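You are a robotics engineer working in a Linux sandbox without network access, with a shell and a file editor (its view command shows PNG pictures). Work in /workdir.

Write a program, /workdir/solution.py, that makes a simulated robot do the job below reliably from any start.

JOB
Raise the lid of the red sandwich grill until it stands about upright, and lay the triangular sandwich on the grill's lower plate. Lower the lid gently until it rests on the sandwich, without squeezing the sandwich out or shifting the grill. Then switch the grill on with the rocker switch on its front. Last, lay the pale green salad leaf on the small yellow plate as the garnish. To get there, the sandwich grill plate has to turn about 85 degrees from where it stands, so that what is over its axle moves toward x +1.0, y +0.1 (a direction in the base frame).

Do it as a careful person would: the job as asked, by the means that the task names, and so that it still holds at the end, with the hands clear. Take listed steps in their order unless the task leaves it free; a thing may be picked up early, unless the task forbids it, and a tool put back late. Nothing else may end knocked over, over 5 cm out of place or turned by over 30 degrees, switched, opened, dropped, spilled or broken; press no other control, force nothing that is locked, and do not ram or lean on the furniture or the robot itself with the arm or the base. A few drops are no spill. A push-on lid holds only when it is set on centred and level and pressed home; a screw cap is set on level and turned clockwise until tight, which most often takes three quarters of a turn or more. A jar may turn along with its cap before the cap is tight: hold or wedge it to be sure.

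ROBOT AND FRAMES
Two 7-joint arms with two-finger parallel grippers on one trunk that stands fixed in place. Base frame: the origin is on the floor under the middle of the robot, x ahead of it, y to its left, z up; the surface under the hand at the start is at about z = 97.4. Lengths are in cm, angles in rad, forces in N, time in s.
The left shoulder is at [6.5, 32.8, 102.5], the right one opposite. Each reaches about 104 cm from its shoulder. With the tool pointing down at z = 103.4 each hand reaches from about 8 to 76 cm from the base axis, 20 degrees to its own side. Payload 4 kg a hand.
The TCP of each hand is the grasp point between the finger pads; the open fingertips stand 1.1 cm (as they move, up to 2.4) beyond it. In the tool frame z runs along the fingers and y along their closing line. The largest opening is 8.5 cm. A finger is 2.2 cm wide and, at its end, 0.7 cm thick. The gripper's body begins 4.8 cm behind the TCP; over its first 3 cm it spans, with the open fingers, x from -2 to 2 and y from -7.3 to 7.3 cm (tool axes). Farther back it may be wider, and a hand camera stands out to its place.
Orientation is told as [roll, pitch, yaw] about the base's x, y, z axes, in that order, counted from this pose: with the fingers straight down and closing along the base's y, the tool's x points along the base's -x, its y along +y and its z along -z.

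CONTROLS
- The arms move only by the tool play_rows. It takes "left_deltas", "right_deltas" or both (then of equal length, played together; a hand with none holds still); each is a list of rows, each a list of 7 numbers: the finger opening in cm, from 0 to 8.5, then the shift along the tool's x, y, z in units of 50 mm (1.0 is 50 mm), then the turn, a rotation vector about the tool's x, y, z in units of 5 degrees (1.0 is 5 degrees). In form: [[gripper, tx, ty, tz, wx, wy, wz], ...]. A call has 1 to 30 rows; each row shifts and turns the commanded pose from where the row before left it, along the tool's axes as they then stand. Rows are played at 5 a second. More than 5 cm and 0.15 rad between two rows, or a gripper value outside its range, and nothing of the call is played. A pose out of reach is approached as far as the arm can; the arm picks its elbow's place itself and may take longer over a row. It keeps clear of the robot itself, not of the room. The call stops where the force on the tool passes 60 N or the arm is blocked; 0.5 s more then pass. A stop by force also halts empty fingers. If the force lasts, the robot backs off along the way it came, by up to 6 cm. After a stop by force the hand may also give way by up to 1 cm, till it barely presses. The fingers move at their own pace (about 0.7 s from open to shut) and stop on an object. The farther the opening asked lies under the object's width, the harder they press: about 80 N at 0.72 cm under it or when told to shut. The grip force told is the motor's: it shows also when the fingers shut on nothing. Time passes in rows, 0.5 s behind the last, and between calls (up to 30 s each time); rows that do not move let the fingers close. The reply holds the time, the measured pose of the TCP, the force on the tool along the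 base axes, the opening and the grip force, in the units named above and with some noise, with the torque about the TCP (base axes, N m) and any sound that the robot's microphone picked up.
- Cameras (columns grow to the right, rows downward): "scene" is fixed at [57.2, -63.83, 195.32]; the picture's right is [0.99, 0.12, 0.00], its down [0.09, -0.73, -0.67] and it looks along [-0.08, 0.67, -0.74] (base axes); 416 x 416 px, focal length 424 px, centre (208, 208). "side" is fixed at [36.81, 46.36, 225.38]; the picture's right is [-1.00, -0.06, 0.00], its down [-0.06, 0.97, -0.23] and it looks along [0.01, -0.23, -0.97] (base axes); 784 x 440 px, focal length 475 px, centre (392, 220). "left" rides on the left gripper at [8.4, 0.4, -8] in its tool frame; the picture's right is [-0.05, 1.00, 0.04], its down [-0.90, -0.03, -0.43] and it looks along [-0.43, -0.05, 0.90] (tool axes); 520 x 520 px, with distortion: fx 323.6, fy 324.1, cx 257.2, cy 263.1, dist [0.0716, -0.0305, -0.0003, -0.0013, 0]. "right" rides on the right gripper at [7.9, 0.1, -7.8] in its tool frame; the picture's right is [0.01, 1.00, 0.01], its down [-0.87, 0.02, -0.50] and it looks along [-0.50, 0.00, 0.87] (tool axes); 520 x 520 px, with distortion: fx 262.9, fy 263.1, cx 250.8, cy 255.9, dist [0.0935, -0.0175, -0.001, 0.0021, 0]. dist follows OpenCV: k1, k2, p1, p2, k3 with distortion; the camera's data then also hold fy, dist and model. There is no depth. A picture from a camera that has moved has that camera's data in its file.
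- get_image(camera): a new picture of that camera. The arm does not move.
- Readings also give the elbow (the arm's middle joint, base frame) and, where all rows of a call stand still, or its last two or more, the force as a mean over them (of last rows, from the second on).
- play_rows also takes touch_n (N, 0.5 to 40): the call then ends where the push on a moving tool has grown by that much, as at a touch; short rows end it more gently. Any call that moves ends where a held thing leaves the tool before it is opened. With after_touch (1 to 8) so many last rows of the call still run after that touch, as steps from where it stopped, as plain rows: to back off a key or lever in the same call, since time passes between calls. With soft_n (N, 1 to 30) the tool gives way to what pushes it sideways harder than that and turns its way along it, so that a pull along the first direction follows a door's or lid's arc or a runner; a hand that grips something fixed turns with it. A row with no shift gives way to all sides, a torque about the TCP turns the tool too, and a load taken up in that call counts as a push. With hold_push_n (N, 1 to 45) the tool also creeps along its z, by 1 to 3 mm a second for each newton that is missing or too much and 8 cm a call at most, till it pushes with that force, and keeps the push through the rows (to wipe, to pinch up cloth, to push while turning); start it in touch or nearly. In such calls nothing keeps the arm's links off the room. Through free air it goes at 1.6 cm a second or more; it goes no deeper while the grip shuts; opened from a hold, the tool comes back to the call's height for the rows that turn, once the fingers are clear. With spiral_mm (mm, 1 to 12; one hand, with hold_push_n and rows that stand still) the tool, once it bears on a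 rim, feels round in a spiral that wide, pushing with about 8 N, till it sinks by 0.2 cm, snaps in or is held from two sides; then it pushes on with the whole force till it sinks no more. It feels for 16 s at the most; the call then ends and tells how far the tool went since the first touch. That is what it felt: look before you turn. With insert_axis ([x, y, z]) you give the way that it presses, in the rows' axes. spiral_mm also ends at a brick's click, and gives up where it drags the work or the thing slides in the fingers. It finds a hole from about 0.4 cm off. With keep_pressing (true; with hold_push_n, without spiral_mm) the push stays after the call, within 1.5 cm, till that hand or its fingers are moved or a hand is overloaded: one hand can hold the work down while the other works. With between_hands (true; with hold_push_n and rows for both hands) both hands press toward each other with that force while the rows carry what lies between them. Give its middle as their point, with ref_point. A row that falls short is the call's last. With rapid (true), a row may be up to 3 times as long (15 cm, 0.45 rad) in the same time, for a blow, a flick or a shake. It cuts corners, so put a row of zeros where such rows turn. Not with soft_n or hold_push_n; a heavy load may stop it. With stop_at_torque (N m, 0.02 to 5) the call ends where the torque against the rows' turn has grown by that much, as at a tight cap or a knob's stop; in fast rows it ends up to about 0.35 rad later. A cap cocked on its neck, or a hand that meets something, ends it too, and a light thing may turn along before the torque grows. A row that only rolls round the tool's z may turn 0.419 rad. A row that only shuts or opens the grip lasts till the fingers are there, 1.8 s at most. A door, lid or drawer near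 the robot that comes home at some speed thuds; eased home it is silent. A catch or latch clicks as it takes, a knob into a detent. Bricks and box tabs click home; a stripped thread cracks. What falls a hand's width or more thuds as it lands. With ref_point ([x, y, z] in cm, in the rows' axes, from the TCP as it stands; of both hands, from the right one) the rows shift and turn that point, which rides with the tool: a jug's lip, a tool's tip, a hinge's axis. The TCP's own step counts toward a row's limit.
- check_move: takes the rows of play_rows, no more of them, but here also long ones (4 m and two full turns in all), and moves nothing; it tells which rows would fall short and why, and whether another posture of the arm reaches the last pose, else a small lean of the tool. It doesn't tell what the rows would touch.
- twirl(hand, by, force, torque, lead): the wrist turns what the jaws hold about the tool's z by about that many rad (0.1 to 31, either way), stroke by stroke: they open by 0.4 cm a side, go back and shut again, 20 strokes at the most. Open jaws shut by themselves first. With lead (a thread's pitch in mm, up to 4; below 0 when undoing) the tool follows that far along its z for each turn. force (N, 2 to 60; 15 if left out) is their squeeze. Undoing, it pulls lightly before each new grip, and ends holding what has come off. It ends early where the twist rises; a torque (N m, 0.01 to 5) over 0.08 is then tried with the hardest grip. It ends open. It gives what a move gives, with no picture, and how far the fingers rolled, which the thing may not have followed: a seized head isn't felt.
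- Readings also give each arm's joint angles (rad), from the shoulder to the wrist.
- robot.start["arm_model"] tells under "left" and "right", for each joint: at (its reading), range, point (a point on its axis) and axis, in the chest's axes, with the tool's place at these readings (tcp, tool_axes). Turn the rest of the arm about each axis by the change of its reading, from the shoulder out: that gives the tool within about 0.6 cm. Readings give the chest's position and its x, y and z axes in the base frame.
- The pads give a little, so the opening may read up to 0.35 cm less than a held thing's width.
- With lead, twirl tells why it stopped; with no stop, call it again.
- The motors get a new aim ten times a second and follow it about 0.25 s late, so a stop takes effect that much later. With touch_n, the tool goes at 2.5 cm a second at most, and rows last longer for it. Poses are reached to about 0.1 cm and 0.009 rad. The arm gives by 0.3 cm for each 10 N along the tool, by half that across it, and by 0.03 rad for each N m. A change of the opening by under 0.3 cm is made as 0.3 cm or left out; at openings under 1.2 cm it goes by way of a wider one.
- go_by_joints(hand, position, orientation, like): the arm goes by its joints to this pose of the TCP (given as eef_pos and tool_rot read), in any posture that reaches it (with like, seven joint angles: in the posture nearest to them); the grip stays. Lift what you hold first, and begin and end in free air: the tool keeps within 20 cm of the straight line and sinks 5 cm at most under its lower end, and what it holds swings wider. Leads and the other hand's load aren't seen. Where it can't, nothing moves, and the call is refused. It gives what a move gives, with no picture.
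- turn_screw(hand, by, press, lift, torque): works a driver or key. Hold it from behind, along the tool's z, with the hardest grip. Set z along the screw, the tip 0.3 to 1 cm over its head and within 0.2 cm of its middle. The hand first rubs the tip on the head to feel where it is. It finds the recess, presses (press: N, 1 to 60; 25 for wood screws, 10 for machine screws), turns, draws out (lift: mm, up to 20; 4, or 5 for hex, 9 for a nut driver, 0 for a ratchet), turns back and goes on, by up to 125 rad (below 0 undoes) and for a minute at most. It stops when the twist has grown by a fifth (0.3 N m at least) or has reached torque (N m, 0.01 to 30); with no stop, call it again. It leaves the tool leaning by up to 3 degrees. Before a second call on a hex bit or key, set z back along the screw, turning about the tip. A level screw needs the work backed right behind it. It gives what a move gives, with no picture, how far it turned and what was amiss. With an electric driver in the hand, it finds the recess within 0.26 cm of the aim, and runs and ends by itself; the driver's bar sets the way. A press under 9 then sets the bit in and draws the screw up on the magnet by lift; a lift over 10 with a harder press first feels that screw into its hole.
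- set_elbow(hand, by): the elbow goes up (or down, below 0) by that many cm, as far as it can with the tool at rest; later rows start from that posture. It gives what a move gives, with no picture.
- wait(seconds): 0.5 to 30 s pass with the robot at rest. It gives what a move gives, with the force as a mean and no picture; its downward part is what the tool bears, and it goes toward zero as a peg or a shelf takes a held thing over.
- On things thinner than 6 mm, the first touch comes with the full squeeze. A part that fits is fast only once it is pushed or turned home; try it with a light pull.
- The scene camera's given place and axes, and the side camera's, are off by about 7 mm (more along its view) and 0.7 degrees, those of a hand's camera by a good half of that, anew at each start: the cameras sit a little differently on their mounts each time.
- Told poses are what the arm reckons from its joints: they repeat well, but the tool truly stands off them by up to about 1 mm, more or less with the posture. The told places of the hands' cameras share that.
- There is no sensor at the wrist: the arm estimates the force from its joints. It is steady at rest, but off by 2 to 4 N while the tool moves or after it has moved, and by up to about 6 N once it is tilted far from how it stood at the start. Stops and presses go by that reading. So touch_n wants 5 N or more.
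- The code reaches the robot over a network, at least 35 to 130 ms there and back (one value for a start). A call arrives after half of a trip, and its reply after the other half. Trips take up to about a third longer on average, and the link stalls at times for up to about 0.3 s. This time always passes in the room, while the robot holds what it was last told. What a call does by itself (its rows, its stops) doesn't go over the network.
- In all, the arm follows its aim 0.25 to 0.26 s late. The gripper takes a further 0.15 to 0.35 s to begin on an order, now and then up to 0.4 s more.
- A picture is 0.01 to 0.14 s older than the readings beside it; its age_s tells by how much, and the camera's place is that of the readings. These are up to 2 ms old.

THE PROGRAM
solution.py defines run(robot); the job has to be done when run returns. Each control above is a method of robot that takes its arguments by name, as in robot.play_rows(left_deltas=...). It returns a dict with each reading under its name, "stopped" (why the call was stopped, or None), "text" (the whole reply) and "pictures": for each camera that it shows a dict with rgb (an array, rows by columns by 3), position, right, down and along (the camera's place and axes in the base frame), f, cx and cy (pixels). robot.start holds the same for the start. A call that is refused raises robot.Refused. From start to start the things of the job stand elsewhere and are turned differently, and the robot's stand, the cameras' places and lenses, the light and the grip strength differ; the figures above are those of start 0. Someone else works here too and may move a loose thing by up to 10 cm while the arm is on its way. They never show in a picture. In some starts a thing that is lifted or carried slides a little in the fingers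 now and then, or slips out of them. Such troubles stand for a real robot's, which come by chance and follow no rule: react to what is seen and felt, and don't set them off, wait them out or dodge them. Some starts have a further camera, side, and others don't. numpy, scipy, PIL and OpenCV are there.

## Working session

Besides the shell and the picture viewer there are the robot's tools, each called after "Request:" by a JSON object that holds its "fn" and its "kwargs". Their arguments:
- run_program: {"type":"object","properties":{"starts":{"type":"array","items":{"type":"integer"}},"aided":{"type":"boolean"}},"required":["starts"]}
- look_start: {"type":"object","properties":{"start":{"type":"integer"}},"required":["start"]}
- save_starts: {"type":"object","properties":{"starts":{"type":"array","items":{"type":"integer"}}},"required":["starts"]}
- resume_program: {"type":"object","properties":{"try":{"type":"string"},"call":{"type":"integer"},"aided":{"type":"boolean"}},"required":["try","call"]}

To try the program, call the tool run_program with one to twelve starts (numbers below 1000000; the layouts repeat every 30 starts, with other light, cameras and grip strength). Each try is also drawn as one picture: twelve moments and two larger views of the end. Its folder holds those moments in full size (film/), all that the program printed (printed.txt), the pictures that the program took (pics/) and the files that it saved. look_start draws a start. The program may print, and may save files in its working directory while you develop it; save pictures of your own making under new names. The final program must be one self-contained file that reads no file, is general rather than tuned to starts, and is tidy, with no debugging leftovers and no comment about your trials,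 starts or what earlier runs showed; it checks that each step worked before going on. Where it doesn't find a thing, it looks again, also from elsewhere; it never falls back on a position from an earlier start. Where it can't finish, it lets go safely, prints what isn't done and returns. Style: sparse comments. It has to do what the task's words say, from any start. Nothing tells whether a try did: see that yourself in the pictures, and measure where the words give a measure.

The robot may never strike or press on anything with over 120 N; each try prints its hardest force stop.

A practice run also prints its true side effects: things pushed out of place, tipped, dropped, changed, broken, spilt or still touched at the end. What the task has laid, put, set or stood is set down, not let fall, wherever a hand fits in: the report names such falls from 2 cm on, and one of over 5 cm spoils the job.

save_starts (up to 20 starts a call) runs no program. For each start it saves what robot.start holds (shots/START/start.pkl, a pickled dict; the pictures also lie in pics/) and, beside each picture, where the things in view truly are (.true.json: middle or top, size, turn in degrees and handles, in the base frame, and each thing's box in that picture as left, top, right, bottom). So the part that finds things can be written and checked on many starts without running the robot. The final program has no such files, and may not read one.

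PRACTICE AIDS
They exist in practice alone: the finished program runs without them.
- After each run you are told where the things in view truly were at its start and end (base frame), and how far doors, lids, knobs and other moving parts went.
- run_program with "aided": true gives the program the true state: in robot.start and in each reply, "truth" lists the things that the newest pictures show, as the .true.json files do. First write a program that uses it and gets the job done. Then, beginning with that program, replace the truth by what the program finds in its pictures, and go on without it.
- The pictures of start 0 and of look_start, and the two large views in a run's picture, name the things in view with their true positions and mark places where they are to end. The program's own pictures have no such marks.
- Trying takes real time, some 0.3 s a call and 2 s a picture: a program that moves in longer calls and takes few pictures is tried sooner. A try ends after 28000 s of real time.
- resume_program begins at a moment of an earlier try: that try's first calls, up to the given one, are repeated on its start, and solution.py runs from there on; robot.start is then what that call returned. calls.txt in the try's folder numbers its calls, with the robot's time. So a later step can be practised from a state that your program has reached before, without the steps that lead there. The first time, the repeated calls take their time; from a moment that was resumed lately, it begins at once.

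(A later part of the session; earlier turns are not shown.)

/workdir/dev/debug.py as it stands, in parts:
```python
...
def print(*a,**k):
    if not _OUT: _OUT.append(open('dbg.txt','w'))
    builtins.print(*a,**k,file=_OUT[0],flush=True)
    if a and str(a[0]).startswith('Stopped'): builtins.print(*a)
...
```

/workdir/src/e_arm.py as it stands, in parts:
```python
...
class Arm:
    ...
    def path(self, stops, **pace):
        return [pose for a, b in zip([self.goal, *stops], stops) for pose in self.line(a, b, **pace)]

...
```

View /workdir/runs/043_start5230/film.png

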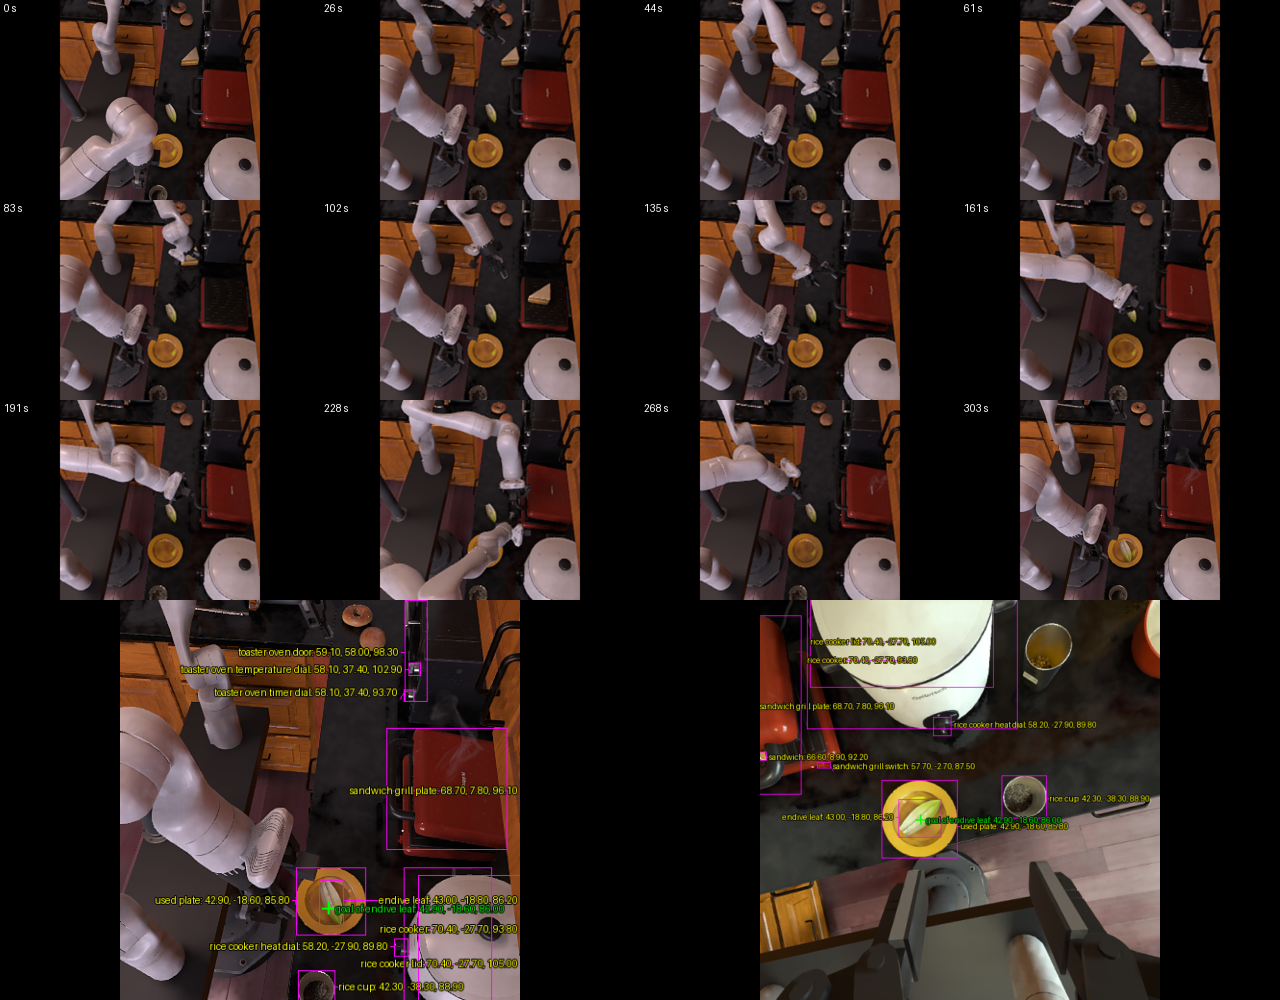

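View /workdir/runs/043_start11896/film.png

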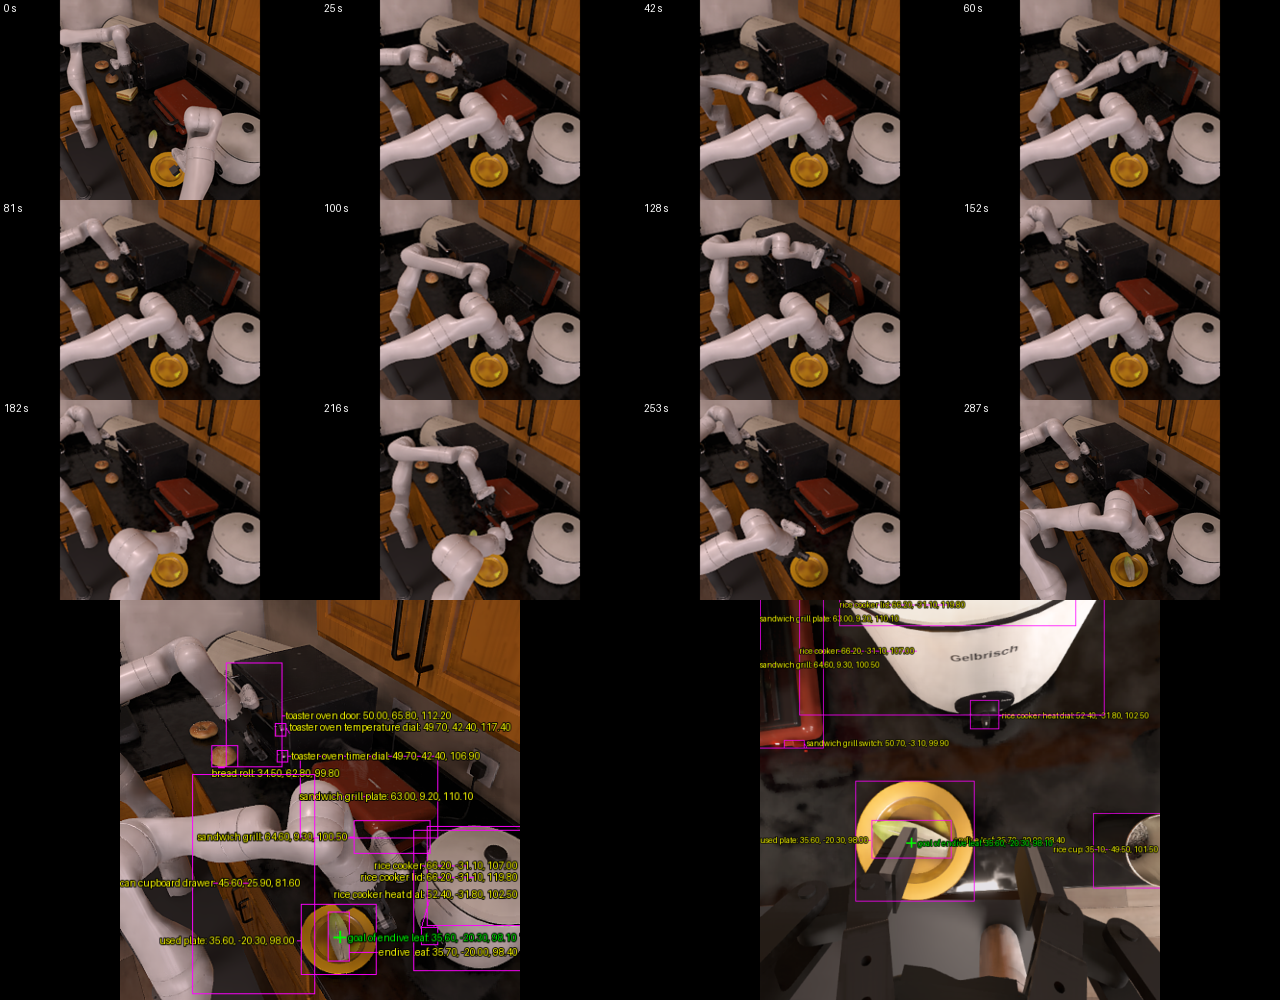

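```bash
cd /workdir; python3 - <<'E'
import glob,cv2,numpy as np,os
for d in sorted(glob.glob('runs/043_*')):
    fs=[os.path.basename(f) for f in sorted(glob.glob(d+'/pics/*.png'))]
    print(d[9:], 'left',sum('left' in f and not f.startswith('000') for f in fs),'right',sum('right' in f and not f.startswith('000') for f in fs))
rows=[]
for s in (3008,10785,13007,15229):
    fs=[f for f in sorted(glob.glob(f'runs/043_start{s}/pics/*.png')) if not os.path.basename(f).startswith('000')][5:]
    ims=[]
    for f in fs:
        im=cv2.resize(cv2.imread(f),(160,160),interpolation=cv2.INTER_AREA)
        cv2.putText(im,f'{s} {os.path.basename(f)[:5]}',(2,12),0,0.4,(255,255,0),1); ims.append(im)
    ims+= [np.zeros((160,160,3),np.uint8)]*(24-len(ims))
    rows+=[np.hstack(ims[:12]),np.hstack(ims[12:24])]
cv2.imwrite('pics/final_check.png',np.vstack(rows))
E
```

```text
start10785 left 12 right 15
start11896 left 13 right 16
start13007 left 12 right 16
start14118 left 12 right 12
start15229 left 12 right 16
start3008 left 13 right 15
start4119 left 12 right 13
start5230 left 12 right 16
start6341 left 12 right 12
start7452 left 12 right 12
start8563 left 12 right 12
start9674 left 12 right 12
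```

View /workdir/pics/final_check.png

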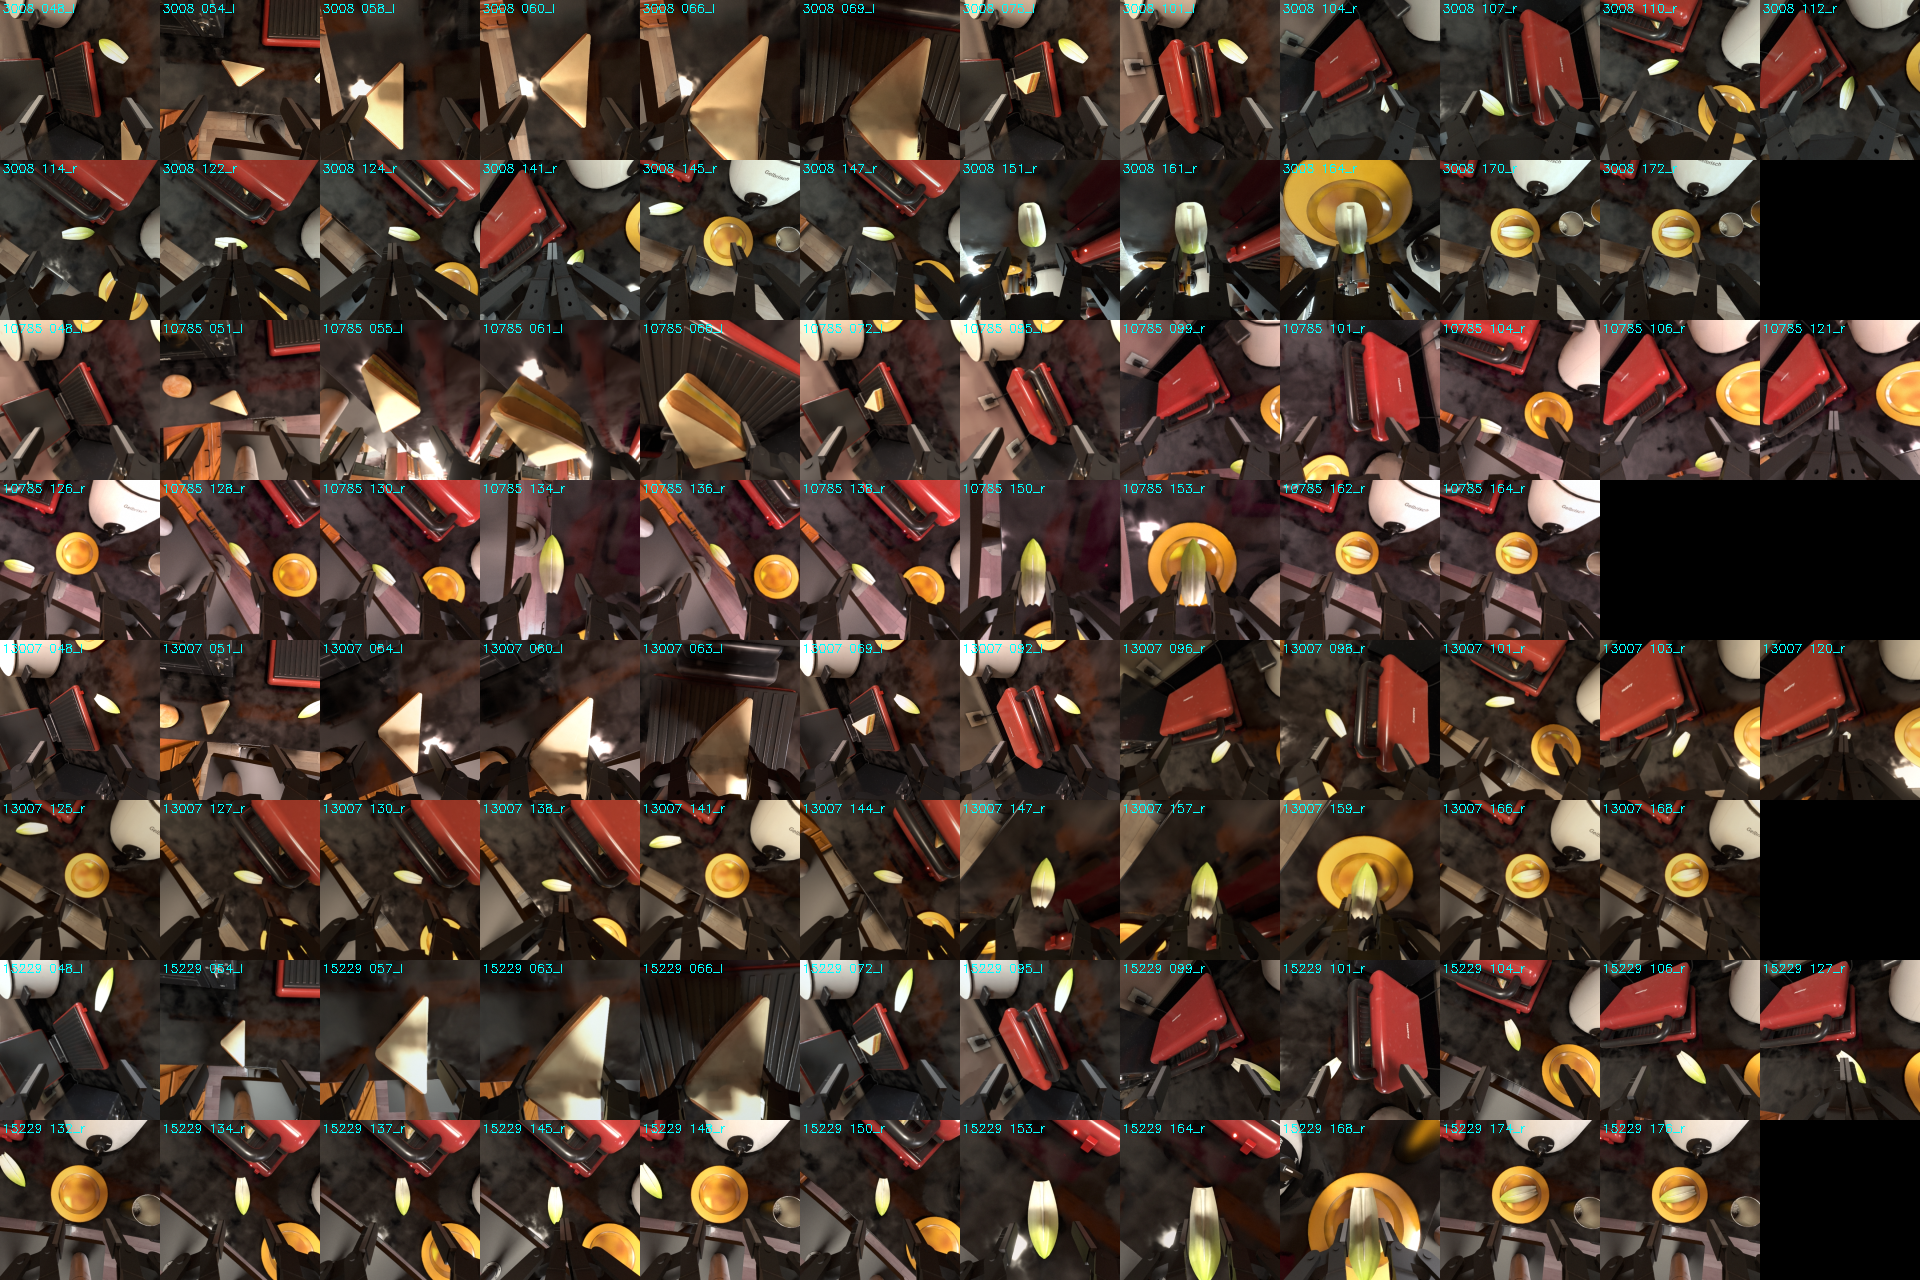

